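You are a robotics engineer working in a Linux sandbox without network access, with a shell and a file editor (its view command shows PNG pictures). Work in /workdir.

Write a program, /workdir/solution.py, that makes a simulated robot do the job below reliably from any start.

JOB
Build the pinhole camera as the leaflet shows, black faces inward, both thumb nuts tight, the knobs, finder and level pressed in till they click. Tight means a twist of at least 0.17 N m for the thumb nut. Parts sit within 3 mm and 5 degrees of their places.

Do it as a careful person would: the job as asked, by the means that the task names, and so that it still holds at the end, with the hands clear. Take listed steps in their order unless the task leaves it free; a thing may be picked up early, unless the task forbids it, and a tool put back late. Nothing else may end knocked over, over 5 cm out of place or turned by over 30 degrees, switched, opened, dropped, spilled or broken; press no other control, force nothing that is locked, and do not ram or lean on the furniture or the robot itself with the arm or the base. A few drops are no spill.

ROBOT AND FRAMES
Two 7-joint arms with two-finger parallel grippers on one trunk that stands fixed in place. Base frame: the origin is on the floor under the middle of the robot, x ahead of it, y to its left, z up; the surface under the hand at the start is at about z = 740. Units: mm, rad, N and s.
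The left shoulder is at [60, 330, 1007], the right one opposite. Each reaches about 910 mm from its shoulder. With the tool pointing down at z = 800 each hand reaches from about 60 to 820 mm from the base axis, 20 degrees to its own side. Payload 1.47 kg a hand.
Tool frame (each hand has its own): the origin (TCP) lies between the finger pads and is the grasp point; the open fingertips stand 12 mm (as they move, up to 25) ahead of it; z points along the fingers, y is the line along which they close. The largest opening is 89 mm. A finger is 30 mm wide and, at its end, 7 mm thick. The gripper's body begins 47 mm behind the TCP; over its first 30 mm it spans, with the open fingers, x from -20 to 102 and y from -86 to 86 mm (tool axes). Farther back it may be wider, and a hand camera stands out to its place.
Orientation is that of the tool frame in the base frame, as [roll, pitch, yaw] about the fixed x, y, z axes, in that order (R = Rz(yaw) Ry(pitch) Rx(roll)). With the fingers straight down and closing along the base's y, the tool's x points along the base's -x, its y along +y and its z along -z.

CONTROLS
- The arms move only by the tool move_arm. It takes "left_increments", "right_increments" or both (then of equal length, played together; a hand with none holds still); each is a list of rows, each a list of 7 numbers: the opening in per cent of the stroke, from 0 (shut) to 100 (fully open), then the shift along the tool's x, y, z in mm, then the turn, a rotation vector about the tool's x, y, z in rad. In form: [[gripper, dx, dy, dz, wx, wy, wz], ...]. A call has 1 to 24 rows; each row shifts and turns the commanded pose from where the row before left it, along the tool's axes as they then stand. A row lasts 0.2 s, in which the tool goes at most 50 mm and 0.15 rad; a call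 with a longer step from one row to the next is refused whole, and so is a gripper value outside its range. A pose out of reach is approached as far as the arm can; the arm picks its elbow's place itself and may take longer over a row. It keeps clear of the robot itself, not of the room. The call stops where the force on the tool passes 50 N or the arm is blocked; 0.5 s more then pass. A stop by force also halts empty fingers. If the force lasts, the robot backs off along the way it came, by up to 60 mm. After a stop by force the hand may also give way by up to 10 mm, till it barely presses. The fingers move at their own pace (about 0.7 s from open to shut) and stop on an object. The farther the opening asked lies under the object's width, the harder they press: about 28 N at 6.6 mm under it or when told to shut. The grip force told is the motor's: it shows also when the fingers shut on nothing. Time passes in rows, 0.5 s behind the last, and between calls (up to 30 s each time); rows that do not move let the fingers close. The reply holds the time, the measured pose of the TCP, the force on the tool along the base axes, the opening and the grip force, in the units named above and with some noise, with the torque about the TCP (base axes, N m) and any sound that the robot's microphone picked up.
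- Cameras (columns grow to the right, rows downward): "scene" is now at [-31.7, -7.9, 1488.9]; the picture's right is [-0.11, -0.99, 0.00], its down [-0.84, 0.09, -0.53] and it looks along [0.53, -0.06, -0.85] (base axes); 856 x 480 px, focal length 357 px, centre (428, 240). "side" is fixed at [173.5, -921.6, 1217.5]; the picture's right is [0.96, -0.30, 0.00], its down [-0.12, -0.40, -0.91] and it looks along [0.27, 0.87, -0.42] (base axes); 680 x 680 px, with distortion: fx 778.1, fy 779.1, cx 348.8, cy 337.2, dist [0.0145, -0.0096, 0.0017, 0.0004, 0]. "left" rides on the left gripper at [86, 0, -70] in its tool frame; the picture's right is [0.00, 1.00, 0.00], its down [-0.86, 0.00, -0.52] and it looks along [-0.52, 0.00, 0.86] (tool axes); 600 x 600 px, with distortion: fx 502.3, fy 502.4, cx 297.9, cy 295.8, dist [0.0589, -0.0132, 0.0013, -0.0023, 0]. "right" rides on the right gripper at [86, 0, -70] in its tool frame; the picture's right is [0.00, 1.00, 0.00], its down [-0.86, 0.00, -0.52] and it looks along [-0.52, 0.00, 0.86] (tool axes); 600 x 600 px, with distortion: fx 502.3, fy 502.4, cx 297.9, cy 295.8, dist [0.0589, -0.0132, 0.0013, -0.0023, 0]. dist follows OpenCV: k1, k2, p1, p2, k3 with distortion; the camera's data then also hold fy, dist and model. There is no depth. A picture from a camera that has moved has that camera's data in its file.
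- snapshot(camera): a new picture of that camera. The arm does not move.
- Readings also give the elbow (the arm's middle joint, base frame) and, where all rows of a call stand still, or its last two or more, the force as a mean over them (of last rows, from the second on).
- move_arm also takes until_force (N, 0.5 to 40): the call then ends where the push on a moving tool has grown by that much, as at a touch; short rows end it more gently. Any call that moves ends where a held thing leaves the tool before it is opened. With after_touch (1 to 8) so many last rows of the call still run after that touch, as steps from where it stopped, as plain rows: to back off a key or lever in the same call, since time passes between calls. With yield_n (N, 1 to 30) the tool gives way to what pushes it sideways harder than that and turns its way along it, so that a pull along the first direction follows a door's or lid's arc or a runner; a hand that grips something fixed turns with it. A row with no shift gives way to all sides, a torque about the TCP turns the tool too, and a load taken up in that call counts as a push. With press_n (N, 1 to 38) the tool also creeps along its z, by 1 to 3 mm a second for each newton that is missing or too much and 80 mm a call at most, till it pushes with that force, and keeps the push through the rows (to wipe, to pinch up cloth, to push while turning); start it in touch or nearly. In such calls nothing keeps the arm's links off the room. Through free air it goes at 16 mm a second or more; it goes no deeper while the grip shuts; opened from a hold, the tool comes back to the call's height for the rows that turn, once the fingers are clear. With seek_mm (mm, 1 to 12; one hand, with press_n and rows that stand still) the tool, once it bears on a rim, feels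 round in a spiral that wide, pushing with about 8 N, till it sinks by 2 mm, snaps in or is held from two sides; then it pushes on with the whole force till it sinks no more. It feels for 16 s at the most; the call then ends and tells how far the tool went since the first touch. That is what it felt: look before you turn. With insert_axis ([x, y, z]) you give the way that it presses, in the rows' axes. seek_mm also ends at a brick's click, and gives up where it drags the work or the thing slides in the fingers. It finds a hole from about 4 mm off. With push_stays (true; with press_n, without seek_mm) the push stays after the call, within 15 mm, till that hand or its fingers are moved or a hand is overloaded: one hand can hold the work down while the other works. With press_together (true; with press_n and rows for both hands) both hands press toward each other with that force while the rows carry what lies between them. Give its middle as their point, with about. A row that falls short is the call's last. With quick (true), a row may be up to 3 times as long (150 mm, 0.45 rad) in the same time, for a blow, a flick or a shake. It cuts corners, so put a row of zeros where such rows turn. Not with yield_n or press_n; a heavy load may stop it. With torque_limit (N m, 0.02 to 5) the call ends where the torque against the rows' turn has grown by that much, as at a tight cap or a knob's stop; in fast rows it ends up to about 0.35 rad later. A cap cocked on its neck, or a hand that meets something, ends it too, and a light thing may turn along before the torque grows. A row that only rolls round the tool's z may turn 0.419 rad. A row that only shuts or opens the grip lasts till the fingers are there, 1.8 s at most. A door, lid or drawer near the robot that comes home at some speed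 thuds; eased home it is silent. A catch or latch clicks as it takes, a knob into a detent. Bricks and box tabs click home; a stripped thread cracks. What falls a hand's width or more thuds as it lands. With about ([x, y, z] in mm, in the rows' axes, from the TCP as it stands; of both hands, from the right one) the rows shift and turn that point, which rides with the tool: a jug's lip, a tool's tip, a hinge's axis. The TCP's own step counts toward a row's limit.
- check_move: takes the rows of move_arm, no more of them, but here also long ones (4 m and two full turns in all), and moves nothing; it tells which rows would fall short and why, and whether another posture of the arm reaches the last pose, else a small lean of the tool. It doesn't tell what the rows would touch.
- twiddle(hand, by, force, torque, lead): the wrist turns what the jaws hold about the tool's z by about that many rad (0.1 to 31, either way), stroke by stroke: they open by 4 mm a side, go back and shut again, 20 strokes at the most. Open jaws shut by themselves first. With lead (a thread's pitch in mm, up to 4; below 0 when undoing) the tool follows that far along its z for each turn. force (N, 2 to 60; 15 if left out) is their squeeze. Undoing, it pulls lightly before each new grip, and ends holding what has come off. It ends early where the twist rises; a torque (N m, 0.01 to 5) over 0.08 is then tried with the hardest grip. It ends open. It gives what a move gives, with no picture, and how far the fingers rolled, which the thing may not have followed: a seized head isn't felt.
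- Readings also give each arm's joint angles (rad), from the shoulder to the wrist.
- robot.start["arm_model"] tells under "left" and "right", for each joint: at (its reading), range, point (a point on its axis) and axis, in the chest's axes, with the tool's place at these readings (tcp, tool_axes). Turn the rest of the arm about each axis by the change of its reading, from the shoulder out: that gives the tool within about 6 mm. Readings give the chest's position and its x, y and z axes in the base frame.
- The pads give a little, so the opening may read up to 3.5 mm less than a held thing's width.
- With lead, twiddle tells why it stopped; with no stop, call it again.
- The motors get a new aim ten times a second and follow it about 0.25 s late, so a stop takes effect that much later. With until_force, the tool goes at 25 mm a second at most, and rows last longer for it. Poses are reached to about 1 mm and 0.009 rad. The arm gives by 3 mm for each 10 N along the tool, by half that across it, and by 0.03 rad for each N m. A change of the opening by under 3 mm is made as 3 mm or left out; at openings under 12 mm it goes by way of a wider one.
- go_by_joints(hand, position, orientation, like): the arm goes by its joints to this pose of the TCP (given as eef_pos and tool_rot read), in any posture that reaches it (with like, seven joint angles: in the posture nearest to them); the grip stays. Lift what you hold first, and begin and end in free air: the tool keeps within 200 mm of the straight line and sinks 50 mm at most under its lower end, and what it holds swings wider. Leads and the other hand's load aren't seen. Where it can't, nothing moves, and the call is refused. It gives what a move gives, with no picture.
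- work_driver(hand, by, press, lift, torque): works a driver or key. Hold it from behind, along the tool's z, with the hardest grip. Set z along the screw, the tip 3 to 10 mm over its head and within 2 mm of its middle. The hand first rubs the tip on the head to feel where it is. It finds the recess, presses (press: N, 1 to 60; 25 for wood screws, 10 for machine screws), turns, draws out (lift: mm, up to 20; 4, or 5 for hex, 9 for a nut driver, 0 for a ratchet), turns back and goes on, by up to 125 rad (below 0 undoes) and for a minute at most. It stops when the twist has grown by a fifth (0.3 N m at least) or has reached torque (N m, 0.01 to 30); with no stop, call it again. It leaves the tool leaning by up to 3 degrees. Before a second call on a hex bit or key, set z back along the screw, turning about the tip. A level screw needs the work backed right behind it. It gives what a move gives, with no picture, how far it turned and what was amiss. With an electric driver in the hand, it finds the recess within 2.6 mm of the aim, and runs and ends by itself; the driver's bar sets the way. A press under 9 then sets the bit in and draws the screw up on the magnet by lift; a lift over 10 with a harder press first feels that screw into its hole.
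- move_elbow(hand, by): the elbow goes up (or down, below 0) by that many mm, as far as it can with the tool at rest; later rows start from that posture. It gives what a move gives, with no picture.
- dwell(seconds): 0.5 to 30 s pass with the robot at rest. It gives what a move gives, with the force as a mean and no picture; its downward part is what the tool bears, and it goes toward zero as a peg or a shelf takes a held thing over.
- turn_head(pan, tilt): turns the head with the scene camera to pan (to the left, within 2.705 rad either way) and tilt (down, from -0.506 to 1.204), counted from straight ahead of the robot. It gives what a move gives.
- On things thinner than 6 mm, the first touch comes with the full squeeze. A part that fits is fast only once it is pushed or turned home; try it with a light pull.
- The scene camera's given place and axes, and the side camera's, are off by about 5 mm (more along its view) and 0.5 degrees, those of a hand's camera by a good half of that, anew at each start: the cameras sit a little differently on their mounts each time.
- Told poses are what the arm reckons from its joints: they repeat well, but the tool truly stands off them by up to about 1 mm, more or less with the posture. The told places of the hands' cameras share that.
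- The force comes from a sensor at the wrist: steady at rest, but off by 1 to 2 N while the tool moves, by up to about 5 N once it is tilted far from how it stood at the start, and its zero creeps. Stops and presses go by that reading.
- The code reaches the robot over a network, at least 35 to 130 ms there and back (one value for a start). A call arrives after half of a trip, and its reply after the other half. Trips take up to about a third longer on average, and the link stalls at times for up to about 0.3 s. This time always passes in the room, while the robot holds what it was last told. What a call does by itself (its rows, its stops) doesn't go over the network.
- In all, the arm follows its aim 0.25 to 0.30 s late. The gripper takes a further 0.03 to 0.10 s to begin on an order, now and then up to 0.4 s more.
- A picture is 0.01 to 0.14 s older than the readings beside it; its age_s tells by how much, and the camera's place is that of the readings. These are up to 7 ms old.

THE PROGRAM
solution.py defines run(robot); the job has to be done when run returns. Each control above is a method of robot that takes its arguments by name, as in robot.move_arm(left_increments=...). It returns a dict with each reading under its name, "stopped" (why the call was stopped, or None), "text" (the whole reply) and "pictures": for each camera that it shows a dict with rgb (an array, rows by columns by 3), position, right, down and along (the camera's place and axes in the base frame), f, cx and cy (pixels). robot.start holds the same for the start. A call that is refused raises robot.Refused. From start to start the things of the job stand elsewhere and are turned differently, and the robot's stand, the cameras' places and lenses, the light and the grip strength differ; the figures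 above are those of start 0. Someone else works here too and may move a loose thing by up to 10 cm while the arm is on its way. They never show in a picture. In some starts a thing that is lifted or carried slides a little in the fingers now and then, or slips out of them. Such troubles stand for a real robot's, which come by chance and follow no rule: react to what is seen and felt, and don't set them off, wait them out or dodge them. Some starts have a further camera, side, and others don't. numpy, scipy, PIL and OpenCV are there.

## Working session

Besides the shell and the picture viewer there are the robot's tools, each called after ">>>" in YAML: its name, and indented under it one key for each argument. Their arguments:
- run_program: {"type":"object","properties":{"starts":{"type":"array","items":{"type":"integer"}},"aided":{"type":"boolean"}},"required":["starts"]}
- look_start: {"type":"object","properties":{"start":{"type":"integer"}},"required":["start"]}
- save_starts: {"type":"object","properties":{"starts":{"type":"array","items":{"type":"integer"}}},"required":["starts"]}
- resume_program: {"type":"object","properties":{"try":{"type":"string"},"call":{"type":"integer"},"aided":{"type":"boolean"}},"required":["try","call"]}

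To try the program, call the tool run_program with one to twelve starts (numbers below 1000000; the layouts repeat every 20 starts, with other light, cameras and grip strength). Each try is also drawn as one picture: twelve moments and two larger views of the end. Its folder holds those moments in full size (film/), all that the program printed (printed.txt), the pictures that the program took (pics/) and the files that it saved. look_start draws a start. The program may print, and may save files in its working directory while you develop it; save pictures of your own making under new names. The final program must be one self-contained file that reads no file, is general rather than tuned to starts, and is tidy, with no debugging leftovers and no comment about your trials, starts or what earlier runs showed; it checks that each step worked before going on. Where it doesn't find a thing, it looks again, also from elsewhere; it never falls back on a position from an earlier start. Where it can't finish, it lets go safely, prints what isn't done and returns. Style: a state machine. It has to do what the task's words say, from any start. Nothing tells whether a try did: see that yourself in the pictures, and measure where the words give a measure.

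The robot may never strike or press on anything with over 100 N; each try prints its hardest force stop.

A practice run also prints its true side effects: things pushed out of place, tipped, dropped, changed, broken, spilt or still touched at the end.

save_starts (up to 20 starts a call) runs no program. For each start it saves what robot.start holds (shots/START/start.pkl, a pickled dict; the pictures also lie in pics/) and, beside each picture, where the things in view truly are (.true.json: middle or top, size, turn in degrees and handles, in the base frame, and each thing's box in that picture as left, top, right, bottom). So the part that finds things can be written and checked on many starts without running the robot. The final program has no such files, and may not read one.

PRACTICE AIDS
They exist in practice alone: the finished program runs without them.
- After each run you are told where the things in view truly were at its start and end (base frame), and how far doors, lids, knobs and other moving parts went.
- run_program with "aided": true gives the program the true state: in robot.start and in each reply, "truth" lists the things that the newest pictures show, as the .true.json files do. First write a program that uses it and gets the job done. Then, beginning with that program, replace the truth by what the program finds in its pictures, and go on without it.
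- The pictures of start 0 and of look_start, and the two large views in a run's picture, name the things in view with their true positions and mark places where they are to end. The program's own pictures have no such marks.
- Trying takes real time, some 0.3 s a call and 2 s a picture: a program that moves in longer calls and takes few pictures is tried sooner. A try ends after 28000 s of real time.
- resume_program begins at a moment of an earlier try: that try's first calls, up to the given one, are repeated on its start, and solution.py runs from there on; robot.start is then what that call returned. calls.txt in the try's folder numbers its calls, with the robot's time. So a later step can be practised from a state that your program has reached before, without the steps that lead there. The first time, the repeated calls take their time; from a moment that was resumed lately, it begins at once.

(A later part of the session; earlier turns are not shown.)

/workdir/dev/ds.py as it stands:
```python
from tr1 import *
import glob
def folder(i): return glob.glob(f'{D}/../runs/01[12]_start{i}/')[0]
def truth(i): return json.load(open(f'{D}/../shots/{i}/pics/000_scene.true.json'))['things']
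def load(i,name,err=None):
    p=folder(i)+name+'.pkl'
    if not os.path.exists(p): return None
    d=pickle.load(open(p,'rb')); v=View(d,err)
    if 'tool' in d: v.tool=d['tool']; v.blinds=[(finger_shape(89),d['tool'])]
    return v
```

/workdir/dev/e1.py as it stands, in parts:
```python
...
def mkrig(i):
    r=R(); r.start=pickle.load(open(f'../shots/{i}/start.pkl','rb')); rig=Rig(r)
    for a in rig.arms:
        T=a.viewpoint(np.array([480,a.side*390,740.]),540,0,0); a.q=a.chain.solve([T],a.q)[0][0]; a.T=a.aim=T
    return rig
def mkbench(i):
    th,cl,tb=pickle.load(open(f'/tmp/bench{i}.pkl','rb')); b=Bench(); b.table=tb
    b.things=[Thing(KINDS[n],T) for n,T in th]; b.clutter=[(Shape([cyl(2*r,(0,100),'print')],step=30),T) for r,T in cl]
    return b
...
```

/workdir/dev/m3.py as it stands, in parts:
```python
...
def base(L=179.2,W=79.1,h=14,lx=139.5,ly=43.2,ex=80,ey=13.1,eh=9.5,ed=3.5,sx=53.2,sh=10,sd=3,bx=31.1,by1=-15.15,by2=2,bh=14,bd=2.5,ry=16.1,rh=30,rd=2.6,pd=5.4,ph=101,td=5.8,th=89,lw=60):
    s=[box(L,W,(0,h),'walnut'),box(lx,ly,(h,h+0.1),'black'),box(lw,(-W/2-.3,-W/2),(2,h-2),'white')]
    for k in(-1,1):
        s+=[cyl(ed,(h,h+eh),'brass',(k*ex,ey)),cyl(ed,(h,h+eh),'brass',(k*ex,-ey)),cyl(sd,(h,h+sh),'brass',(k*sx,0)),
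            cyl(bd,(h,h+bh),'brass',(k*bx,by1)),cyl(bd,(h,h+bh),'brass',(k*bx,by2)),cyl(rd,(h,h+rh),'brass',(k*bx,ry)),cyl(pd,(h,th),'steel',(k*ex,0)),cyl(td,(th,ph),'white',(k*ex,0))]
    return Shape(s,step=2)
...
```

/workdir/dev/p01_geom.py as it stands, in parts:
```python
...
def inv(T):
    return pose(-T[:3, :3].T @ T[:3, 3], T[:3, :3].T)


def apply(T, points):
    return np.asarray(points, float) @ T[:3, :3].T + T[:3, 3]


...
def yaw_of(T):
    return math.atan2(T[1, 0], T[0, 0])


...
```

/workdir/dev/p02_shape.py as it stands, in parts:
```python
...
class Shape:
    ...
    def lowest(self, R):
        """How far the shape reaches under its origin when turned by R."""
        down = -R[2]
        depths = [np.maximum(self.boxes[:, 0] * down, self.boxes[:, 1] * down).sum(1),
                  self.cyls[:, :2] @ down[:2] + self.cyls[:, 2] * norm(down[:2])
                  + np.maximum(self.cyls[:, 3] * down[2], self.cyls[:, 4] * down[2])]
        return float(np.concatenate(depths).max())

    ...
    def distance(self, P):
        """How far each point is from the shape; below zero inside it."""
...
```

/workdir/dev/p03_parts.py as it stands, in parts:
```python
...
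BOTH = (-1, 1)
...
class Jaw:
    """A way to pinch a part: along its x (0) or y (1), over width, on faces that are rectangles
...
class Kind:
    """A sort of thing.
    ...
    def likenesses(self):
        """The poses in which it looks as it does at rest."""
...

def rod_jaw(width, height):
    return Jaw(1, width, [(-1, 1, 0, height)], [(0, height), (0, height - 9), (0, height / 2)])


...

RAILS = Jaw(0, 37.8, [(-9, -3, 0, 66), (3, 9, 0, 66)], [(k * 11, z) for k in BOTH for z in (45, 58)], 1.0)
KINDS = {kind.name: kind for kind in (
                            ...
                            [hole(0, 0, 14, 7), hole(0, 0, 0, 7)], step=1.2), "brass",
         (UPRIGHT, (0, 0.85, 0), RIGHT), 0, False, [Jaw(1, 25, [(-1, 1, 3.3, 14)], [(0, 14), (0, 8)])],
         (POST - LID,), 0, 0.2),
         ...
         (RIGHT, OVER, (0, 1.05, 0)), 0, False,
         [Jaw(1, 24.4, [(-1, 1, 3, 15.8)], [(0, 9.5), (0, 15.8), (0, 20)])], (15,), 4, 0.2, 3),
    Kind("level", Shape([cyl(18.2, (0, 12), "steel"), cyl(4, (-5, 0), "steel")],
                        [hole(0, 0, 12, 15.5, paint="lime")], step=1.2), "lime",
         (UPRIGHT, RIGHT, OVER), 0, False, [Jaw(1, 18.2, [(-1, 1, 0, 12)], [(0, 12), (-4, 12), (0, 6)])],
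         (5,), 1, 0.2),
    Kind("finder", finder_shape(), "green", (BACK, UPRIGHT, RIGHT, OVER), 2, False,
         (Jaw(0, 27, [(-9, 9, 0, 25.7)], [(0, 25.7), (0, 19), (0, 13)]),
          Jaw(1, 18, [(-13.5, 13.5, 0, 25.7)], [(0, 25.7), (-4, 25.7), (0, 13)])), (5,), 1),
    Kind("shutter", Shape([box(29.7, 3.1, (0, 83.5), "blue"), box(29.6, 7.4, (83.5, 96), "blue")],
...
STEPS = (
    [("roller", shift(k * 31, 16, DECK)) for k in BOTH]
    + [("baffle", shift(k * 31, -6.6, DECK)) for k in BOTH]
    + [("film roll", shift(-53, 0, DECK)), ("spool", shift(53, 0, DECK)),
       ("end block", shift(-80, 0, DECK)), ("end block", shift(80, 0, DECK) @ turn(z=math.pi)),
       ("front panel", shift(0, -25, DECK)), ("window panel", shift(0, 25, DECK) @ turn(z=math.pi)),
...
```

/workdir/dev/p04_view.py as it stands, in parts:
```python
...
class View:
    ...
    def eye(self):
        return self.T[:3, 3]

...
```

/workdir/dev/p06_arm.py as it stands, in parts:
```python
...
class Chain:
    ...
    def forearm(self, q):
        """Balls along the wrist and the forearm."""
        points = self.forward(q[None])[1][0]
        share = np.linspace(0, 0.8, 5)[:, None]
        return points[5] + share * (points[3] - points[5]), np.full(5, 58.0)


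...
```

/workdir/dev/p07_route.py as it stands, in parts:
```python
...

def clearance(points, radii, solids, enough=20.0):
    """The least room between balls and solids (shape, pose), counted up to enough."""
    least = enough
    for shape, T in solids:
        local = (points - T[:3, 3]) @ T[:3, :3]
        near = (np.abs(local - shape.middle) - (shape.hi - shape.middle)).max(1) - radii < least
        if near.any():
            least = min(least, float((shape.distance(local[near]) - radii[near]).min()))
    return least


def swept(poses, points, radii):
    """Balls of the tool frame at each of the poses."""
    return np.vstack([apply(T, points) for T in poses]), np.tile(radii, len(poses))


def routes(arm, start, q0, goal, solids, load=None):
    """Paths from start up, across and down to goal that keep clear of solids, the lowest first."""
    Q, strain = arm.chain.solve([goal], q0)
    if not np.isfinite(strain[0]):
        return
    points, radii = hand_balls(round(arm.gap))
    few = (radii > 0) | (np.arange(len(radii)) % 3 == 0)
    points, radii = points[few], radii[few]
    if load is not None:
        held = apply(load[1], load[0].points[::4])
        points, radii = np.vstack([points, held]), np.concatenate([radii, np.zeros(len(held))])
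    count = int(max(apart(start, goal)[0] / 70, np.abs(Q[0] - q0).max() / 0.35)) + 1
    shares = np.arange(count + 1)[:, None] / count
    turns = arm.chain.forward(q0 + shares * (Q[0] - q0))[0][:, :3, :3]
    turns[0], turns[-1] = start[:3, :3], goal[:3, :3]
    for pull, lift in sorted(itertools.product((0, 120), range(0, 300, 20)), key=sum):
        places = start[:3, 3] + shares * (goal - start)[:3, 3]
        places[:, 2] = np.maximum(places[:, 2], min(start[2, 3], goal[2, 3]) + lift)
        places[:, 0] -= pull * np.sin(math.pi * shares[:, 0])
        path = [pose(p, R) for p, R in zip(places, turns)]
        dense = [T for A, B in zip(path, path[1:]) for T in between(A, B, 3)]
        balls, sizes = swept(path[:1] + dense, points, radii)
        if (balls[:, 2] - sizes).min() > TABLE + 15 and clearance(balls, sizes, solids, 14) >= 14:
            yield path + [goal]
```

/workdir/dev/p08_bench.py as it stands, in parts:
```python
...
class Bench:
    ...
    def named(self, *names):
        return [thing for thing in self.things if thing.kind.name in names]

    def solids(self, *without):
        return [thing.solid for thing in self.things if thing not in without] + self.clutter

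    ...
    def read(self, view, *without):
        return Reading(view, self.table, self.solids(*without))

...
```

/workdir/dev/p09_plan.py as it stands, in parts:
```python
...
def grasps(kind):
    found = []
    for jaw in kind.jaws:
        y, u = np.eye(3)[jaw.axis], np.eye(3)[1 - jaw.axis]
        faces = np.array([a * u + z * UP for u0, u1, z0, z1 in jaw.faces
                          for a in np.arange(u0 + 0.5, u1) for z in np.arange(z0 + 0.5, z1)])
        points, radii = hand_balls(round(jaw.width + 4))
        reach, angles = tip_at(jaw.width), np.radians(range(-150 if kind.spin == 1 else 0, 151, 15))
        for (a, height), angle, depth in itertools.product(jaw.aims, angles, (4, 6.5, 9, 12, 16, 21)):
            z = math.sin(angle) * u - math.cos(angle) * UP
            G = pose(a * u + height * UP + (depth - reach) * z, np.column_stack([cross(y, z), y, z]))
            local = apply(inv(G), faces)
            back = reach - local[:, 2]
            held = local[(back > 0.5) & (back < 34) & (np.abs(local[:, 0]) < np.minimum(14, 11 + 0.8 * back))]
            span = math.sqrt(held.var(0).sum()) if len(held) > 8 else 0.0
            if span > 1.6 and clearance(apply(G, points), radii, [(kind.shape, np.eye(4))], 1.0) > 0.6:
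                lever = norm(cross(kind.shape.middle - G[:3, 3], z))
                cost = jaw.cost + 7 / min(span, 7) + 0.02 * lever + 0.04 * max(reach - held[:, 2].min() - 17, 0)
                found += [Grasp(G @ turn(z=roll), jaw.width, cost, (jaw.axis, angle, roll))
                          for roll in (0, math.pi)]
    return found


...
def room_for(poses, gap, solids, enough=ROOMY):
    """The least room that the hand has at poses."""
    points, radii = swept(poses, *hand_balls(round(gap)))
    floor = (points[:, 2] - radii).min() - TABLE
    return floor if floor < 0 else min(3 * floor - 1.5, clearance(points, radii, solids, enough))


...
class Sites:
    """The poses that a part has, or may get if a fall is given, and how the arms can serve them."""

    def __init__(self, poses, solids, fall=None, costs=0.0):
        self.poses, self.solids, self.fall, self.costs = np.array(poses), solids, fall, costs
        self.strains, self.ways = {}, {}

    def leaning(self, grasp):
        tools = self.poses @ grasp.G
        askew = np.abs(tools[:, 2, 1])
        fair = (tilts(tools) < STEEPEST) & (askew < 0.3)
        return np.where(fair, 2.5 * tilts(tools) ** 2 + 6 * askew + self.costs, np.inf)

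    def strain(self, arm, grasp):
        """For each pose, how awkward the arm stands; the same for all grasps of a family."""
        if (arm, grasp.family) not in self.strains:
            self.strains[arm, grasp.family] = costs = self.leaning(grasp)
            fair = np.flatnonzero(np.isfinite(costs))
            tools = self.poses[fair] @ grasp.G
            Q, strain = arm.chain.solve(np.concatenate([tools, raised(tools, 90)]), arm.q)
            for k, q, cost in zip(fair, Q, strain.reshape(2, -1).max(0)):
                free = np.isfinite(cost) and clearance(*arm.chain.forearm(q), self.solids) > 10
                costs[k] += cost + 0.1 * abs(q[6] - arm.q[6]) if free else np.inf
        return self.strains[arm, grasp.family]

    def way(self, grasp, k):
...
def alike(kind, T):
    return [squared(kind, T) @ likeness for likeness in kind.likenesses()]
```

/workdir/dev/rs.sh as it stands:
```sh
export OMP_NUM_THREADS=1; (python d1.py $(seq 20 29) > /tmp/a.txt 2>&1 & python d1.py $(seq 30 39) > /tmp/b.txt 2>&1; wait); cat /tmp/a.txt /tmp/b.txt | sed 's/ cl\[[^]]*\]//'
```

```bash
cd /workdir/dev; python - <<'E'
s=open('p07_route.py').read()
a=s.index('def clearance('); b=s.index('def swept(')
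s=s[:a]+'''class Obstacles:
    """Solids (shape, pose), with a box about each for a quick first test."""

    def __init__(self, solids):
        self.solids = list(solids)
        self.middles = np.array([apply(T, shape.middle) for shape, T in self.solids]).reshape(-1, 3)
        self.halves = np.array([np.abs(T[:3, :3]) @ (shape.hi - shape.middle)
                                for shape, T in self.solids]).reshape(-1, 3)

    def room(self, points, radii, enough=20.0):
        """The least room between balls and the solids, counted up to enough."""
        lo, hi = (points - radii[:, None]).min(0) - enough, (points + radii[:, None]).max(0) + enough
        least = enough
        for k in np.flatnonzero(((self.middles + self.halves > lo) & (self.middles - self.halves < hi)).all(1)):
            shape, T = self.solids[k]
            local = (points - T[:3, 3]) @ T[:3, :3]
            x, y, z = (np.abs(local - shape.middle) - (shape.hi - shape.middle)).T
            near = np.maximum(np.maximum(x, y), z) - radii < least
            if near.any():
                least = min(least, float((shape.distance(local[near]) - radii[near]).min()))
        return least


'''+s[b:]
s=s.replace("clearance(balls, sizes, solids, 14) >= 14","obstacles.room(balls, sizes, 14) >= 14").replace("goal, solids, load=None","goal, obstacles, load=None").replace("keep clear of solids","keep clear of obstacles")
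open('p07_route.py','w').write(s)
s=open('p09_plan.py').read()
s=s.replace("clearance(apply(G, points), radii, [(kind.shape, np.eye(4))], 1.0) > 0.6","itself.room(apply(G, points), radii, 1.0) > 0.6")
s=s.replace("    found = []\n    for jaw","    found, itself = [], Obstacles([(kind.shape, np.eye(4))])\n    for jaw")
s=s.replace("clearance(points, radii, solids, enough)","solids.room(points, radii, enough)")
s=s.replace("clearance(*arm.chain.forearm(q), self.solids)","self.solids.room(*arm.chain.forearm(q))")
s=s.replace("np.array(poses), solids, fall, costs","np.array(poses), Obstacles(solids), fall, costs")
s=s.replace("solids","obstacles").replace("def __init__(self, poses, obstacles, fall","def __init__(self, poses, solids, fall").replace("Obstacles(obstacles)","Obstacles(solids)")
s=s.replace('''                cost = jaw.cost + 7 / min(span, 7) + 0.02 * lever + 0.04 * max(reach - held[:, 2].min() - 17, 0)
''','''                deep = reach - held[:, 2].min()
                cost = jaw.cost + 4 / min(span, 6) + 8 / deep + 0.02 * (lever + deep)
''')
open('p09_plan.py','w').write(s)
E
export OMP_NUM_THREADS=1; python e1.py -v 20 | cut -c1-150; cat > e2.py <<'E'
from e1 import *
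i=int(sys.argv[1]); rig=mkrig(i); b=mkbench(i); base=b.named('base')[0]
print('base',base.T[:3,3],yaw_of(base.T))
for t in b.things:
    if t.kind.name in LOOSE: print(t.kind.name,t.middle,t.T[:3,2],round(t.T[2,3]-t.kind.shape.lowest(t.T[:3,:3]),1))
for name,seat in STEPS:
    th=b.named(name)[0]; k=th.kind
    if name in sys.argv[2:]:
        pk=Sites(alike(k,th.T),b.solids(th)); pl=Sites([base.T@seat@L for L in k.likenesses()[:24]],b.solids(th),k.fall)
        fam={}
        for g in grasps(k):
            if np.isfinite(pk.leaning(g).min()+pl.leaning(g).min()):
                r=fam.setdefault((g.family[0],round(math.degrees(g.family[1])),round(g.family[2])),np.zeros(7,int))
                a=any(pk.way(g,j)[1] for j in np.flatnonzero(np.isfinite(pk.leaning(g)))); c=any(pl.way(g,j)[1] for j in np.flatnonzero(np.isfinite(pl.leaning(g))))
                r+=[1,a,c,a and c]+[0,0,0]
                r[4]=sum(np.isfinite(pk.strain(x,g).min()) for x in rig.arms); r[5]=sum(np.isfinite(pl.strain(x,g).min()) for x in rig.arms)
        print(name,'n,pick,place,both,ikpick,ikplace'); [print('  ',f,r[:6]) for f,r in fam.items()]
    th.T=base.T@seat; th.kind=Kind('x',k.shape,'')
E
python e2.py 20 knob finder
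```

```text
roller right cost 1.5 g 1.5 w 10 tip [ 0.  0. 39.] tilt [0.2  0.08] gap 26 early 0.0 x [-0.5   0.87  0.  ] 0.8s
roller right cost 1.5 g 1.5 w 10 tip [ 0.  0. 39.] tilt [0.2  0.08] gap 26 early 0.0 x [-0.26  0.97  0.  ] 0.8s
baffle left cost 2.0 g 1.5 w 8 tip [ 0.   0.  47.5] tilt [0.17 0.08] gap 24 early 0.0 x [-0.  1.  0.] 0.9s
baffle left cost 2.0 g 1.5 w 8 tip [ 0.   0.  47.5] tilt [0.17 0.08] gap 24 early 0.0 x [-0.  1.  0.] 0.9s
film roll right cost 2.8 g 1.6 w 25 tip [ 1.04  0.   28.64] tilt [14.63 15.08] gap 41 early 0.0 x [-0.97  0.   -0.26] 4.0s
spool left cost 3.8 g 1.9 w 25 tip [ 0.  0. 44.] tilt [0.17 0.08] gap 41 early 0.0 x [ 1. -0. -0.] 2.3s
end block right cost 1.8 g 1.5 w 66 tip [ 0.  0. 49.] tilt [0.13 0.08] gap 82 early 0.0 x [-1.  0.  0.] 1.4s
end block left cost 1.7 g 1.5 w 66 tip [ 0.  0. 49.] tilt [0.29 0.08] gap 82 early 0.0 x [-1.  0.  0.] 1.4s
front panel left cost 1.8 g 1.5 w 18 tip [ 0.  0. 49.] tilt [0.17 0.08] gap 34 early 0.0 x [-1.  0.  0.] 0.6s
window panel left cost 1.7 g 1.5 w 6 tip [ 0.  0. 49.] tilt [0.17 0.08] gap 22 early 0.0 x [ 1. -0. -0.] 0.7s
pinhole plate left cost 4.2 g 2.1 w 2.5 tip [ 0.   0.  62.2] tilt [0.17 0.08] gap 18.5 early 12.0 x [ 1. -0. -0.] 2.8s
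top plate right cost 2.9 g 2.1 w 56 tip [0.  0.  1.5] tilt [0.2  0.08] gap 72 early 1.0 x [-1.  0.  0.] 0.7s
thumb nut right cost 2.7 g 2.4 w 25 tip [0. 0. 4.] tilt [0.38 0.08] gap 41 early 0.0 x [0. 1. 0.] 1.2s
thumb nut left cost 2.5 g 2.4 w 25 tip [0. 0. 4.] tilt [0.5  0.08] gap 41 early 0.0 x [0.5  0.87 0.  ] 1.0s
knob right cost 9.5 g 4.1 w 24.4 tip [ 3.46  0.   13.8 ] tilt [31.57 59.93] gap 40.4 early 0.0 x [ 0.35  0.35 -0.87] 0.4s
level right cost 3.3 g 2.9 w 18.2 tip [-4.  0.  3.] tilt [0.28 0.08] gap 34.2 early 0.0 x [-1.  0.  0.] 1.3s
shutter left cost 2.6 g 1.8 w 7.5 tip [ 0.  0. 87.] tilt [0.17 0.08] gap 23.5 early 0.0 x [ 1. -0. -0.] 0.7s
20 |knob NONE z0.5 1s |finder NONE z0.0 0s
base [429.43 -99.98 739.36] -1.568794873836689
front panel [508.33 254.05 779.15] [-0. -0.  1.] 744.2
end block [586.43 -79.33 773.76] [ 0. -0.  1.] 738.7
end block [ 329.29 -160.3   774.31] [0.   0.01 1.  ] 739.2
film roll [255.75 193.52 773.09] [-0.01 -0.    1.  ] 740.5
finder [ 317.58 -235.43  754.25] [0.81 0.58 0.01] 740.5
level [ 594.25 -319.62  748.67] [-0. -0.  1.] 740.2
thumb nut [350.64 -79.92 746.83] [ 0.01 -0.    1.  ] 739.8
thumb nut [500.3  12.3 746.5] [0.   0.01 1.  ] 739.4
knob [300.21 -94.96 752.47] [ 0.05 -1.   -0.03] 739.9
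knob [ 781.14 -581.22  749.3 ] [-0.69  0.48  0.54] 739.3
knob n,pick,place,both,ikpick,ikplace
   (1, 30, 0) [15  0  8  0  1  2]
   (1, 30, 3) [15  0  8  0  1  2]
   (1, 45, 0) [16  0  8  0  2  2]
   (1, 45, 3) [16  0  8  0  2  2]
   (1, 60, 0) [17  2  9  1  2  2]
   (1, 60, 3) [17  0  9  0  2  2]
knob n,pick,place,both,ikpick,ikplace
   (1, 0, 0) [14  0 11  0  1  2]
   (1, 0, 3) [14  0 11  0  1  2]
   (1, 15, 0) [14  0  9  0  1  2]
   (1, 15, 3) [14  0  9  0  1  2]
   (1, 30, 0) [15  0  8  0  1  2]
   (1, 30, 3) [15  0  8  0  1  2]
   (1, 45, 0) [16  0  8  0  1  2]
   (1, 45, 3) [16  0  8  0  1  2]
   (1, 60, 0) [17  0  9  0  0  2]
   (1, 60, 3) [17  0  9  0  0  2]
finder n,pick,place,both,ikpick,ikplace
   (1, 30, 0) [18  0 14  0  2  2]
   (1, 30, 3) [18  0 14  0  2  2]
   (1, 45, 0) [18  0 13  0  2  2]
   (1, 45, 3) [18  0 14  0  2  2]
   (1, 60, 0) [18  2  8  0  1  2]
   (1, 60, 3) [18  0 12  0  2  2]
```

```bash
cd /workdir/dev; python - <<'E'
s=open('p03_parts.py').read()
s=s.replace("[Jaw(1, 24.4, [(-1, 1, 3, 15.8)], [(0, 9.5), (0, 15.8), (0, 20)])]","[Jaw(1, 24.4, [(-1, 1, 3, 15.8)], grid((-4, -2, 0), (4, 7, 10, 13, 16)))]")
s=s.replace("[Jaw(1, 18.2, [(-1, 1, 0, 12)], [(0, 12), (-4, 12), (0, 6)])]","[Jaw(1, 18.2, [(-1, 1, 0, 12)], grid((-4, -2, 0), (6, 9, 12, 14)))]")
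s=s.replace("[Jaw(1, 25, [(-1, 1, 3.3, 14)], [(0, 14), (0, 8)])]","[Jaw(1, 25, [(-1, 1, 3.3, 14)], grid((-4, 0), (8, 11, 14)))]")
s=s.replace("[(0, 25.7), (0, 19), (0, 13)]),","grid((-9, -6, -3, 0), (13, 17, 21, 25.7))),")
s=s.replace("[(0, 25.7), (-4, 25.7), (0, 13)])), (5,), 1),","grid((-8, -4, 0), (13, 19, 25.7)))), (5,), 2),")
s=s.replace('''def rod_jaw(width, height):
    return Jaw(1, width, [(-1, 1, 0, height)], [(0, height), (0, height - 9), (0, height / 2)])
''','''def grid(*ranges):
    return list(itertools.product(*ranges))


def rod_jaw(width, height):
    return Jaw(1, width, [(-1, 1, 0, height)], grid((-7, 0), (height, height - 9, height / 2)))
''')
s=s.replace("[(k * 11, z) for k in BOTH for z in (45, 58)]","grid((-15, -14, 14, 15), (44, 54))")
open('p03_parts.py','w').write(s)
s=open('p09_plan.py').read()
s=s.replace("(4, 6.5, 9, 12, 16, 21)","(2, 4, 6.5, 9, 12, 16, 21)")
s=s.replace('''            local = apply(inv(G), faces)
''','''            cell = (jaw, angle, *np.round(G[:3, 3] / 1.5))
            if cell in tried:
                continue
            tried.add(cell)
            local = apply(inv(G), faces)
''')
s=s.replace("found, itself = [], Obst","found, tried, itself = [], set(), Obst")
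s=s.replace("0.02 * (lever + deep)","0.02 * (lever + deep + max(deep - 20, 0))")
open('p09_plan.py','w').write(s)
E
export OMP_NUM_THREADS=1; bash rs.sh >/dev/null; (python e1.py $(seq 20 29) > /tmp/a.txt 2>&1 & python e1.py $(seq 30 39) > /tmp/b.txt 2>&1; wait); cat /tmp/a.txt /tmp/b.txt
```

```text
20 |spool l3.8 0/0 3s |pinhol l4.2 0/0 3s |knob r8.4 62/30 |knob NONE z0.5 1s |finder l8.7 29/60
21 |front panel NONE z0.1 0s |pinhol l4.2 0/1 3s |knob NONE z-1.0 0s |knob r6.8 10/60 4s |level NONE z-0.0 1s |finder l6.8 30/61
22 |front panel NONE z0.1 0s |pinhol l4.3 1/1 3s |knob NONE z-1.0 0s |knob NONE z0.0 2s |finder r13.6 27/61
23 |knob r9.5 31/61 |knob r7.2 22/44 3s |level l9.4 45/45 |finder r6.4 45/45
24 |front panel NONE z0.0 0s |pinhol r4.2 0/1 3s |thumb  l5.7 50/1 |knob r9.3 32/61 |knob r4.4 42/15 5s
25 |baffle NONE z1.0 1s |pinhol l4.2 0/0 3s |knob r8.1 32/60 |knob l7.6 62/30 |level l3.2 0/0 4s |finder l5.3 59/30
26 |front panel NONE z0.0 0s |pinhol r4.1 0/0 3s |knob r8.1 28/60 |knob NONE z-1.0 0s |finder NONE z-1.0 0s
27 |front panel NONE z-0.0 0s |knob NONE z-1.0 0s |knob r7.4 62/30 |level r3.4 1/0 4s |finder NONE z0.1 0s
28 |front panel NONE z-0.0 0s |knob NONE z-1.0 0s |knob r6.9 54/30 3s
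29 |front panel NONE z0.0 0s |pinhol l4.3 2/0 4s |knob NONE z-1.0 0s |knob l7.2 47/45 |finder r8.8 29/60
30 |front panel missing |knob l4.7 30/30 4s |knob l7.7 31/60 |level l4.9 15/15 3s |finder r7.5 57/30
31 |front panel NONE z-0.0 0s |knob NONE z-1.0 0s |knob NONE z-0.0 1s
32 |spool l3.8 0/0 3s |front panel NONE z-0.0 0s |knob r7.7 31/60 |finder NONE z0.0 1s
33 |front panel NONE z-0.0 0s |pinhol l4.3 0/1 4s |knob r7.5 62/31 |knob NONE z-1.0 0s
34 |front  r7.0 46/45 |pinhol l4.2 1/0 3s |knob r7.7 32/60 |knob r4.8 26/30 4s
35 |front panel NONE z0.0 0s |knob l3.7 28/15 5s |knob l8.5 32/60 |level NONE z-1.0 0s |finder r5.9 33/60
36 |pinhol l4.2 0/0 4s |knob r7.4 30/60 3s |knob NONE z-1.0 0s |finder r5.6 32/60
37 |spool l3.8 0/0 3s |front panel NONE z-0.0 0s |pinhol l4.3 0/0 3s |knob r8.0 28/60 4s |knob l4.6 29/30 5s |level r3.2 1/0 3s
38 |thumb nut NONE z1.0 1s |thumb nut NONE z1.0 1s |knob r8.0 46/45 |knob NONE z-1.0 0s |finder NONE z-1.0 0s |shutte r5.9 30/30
39 |knob r7.4 29/59 |knob l4.4 22/31 6s |finder NONE z0.0 1s
```

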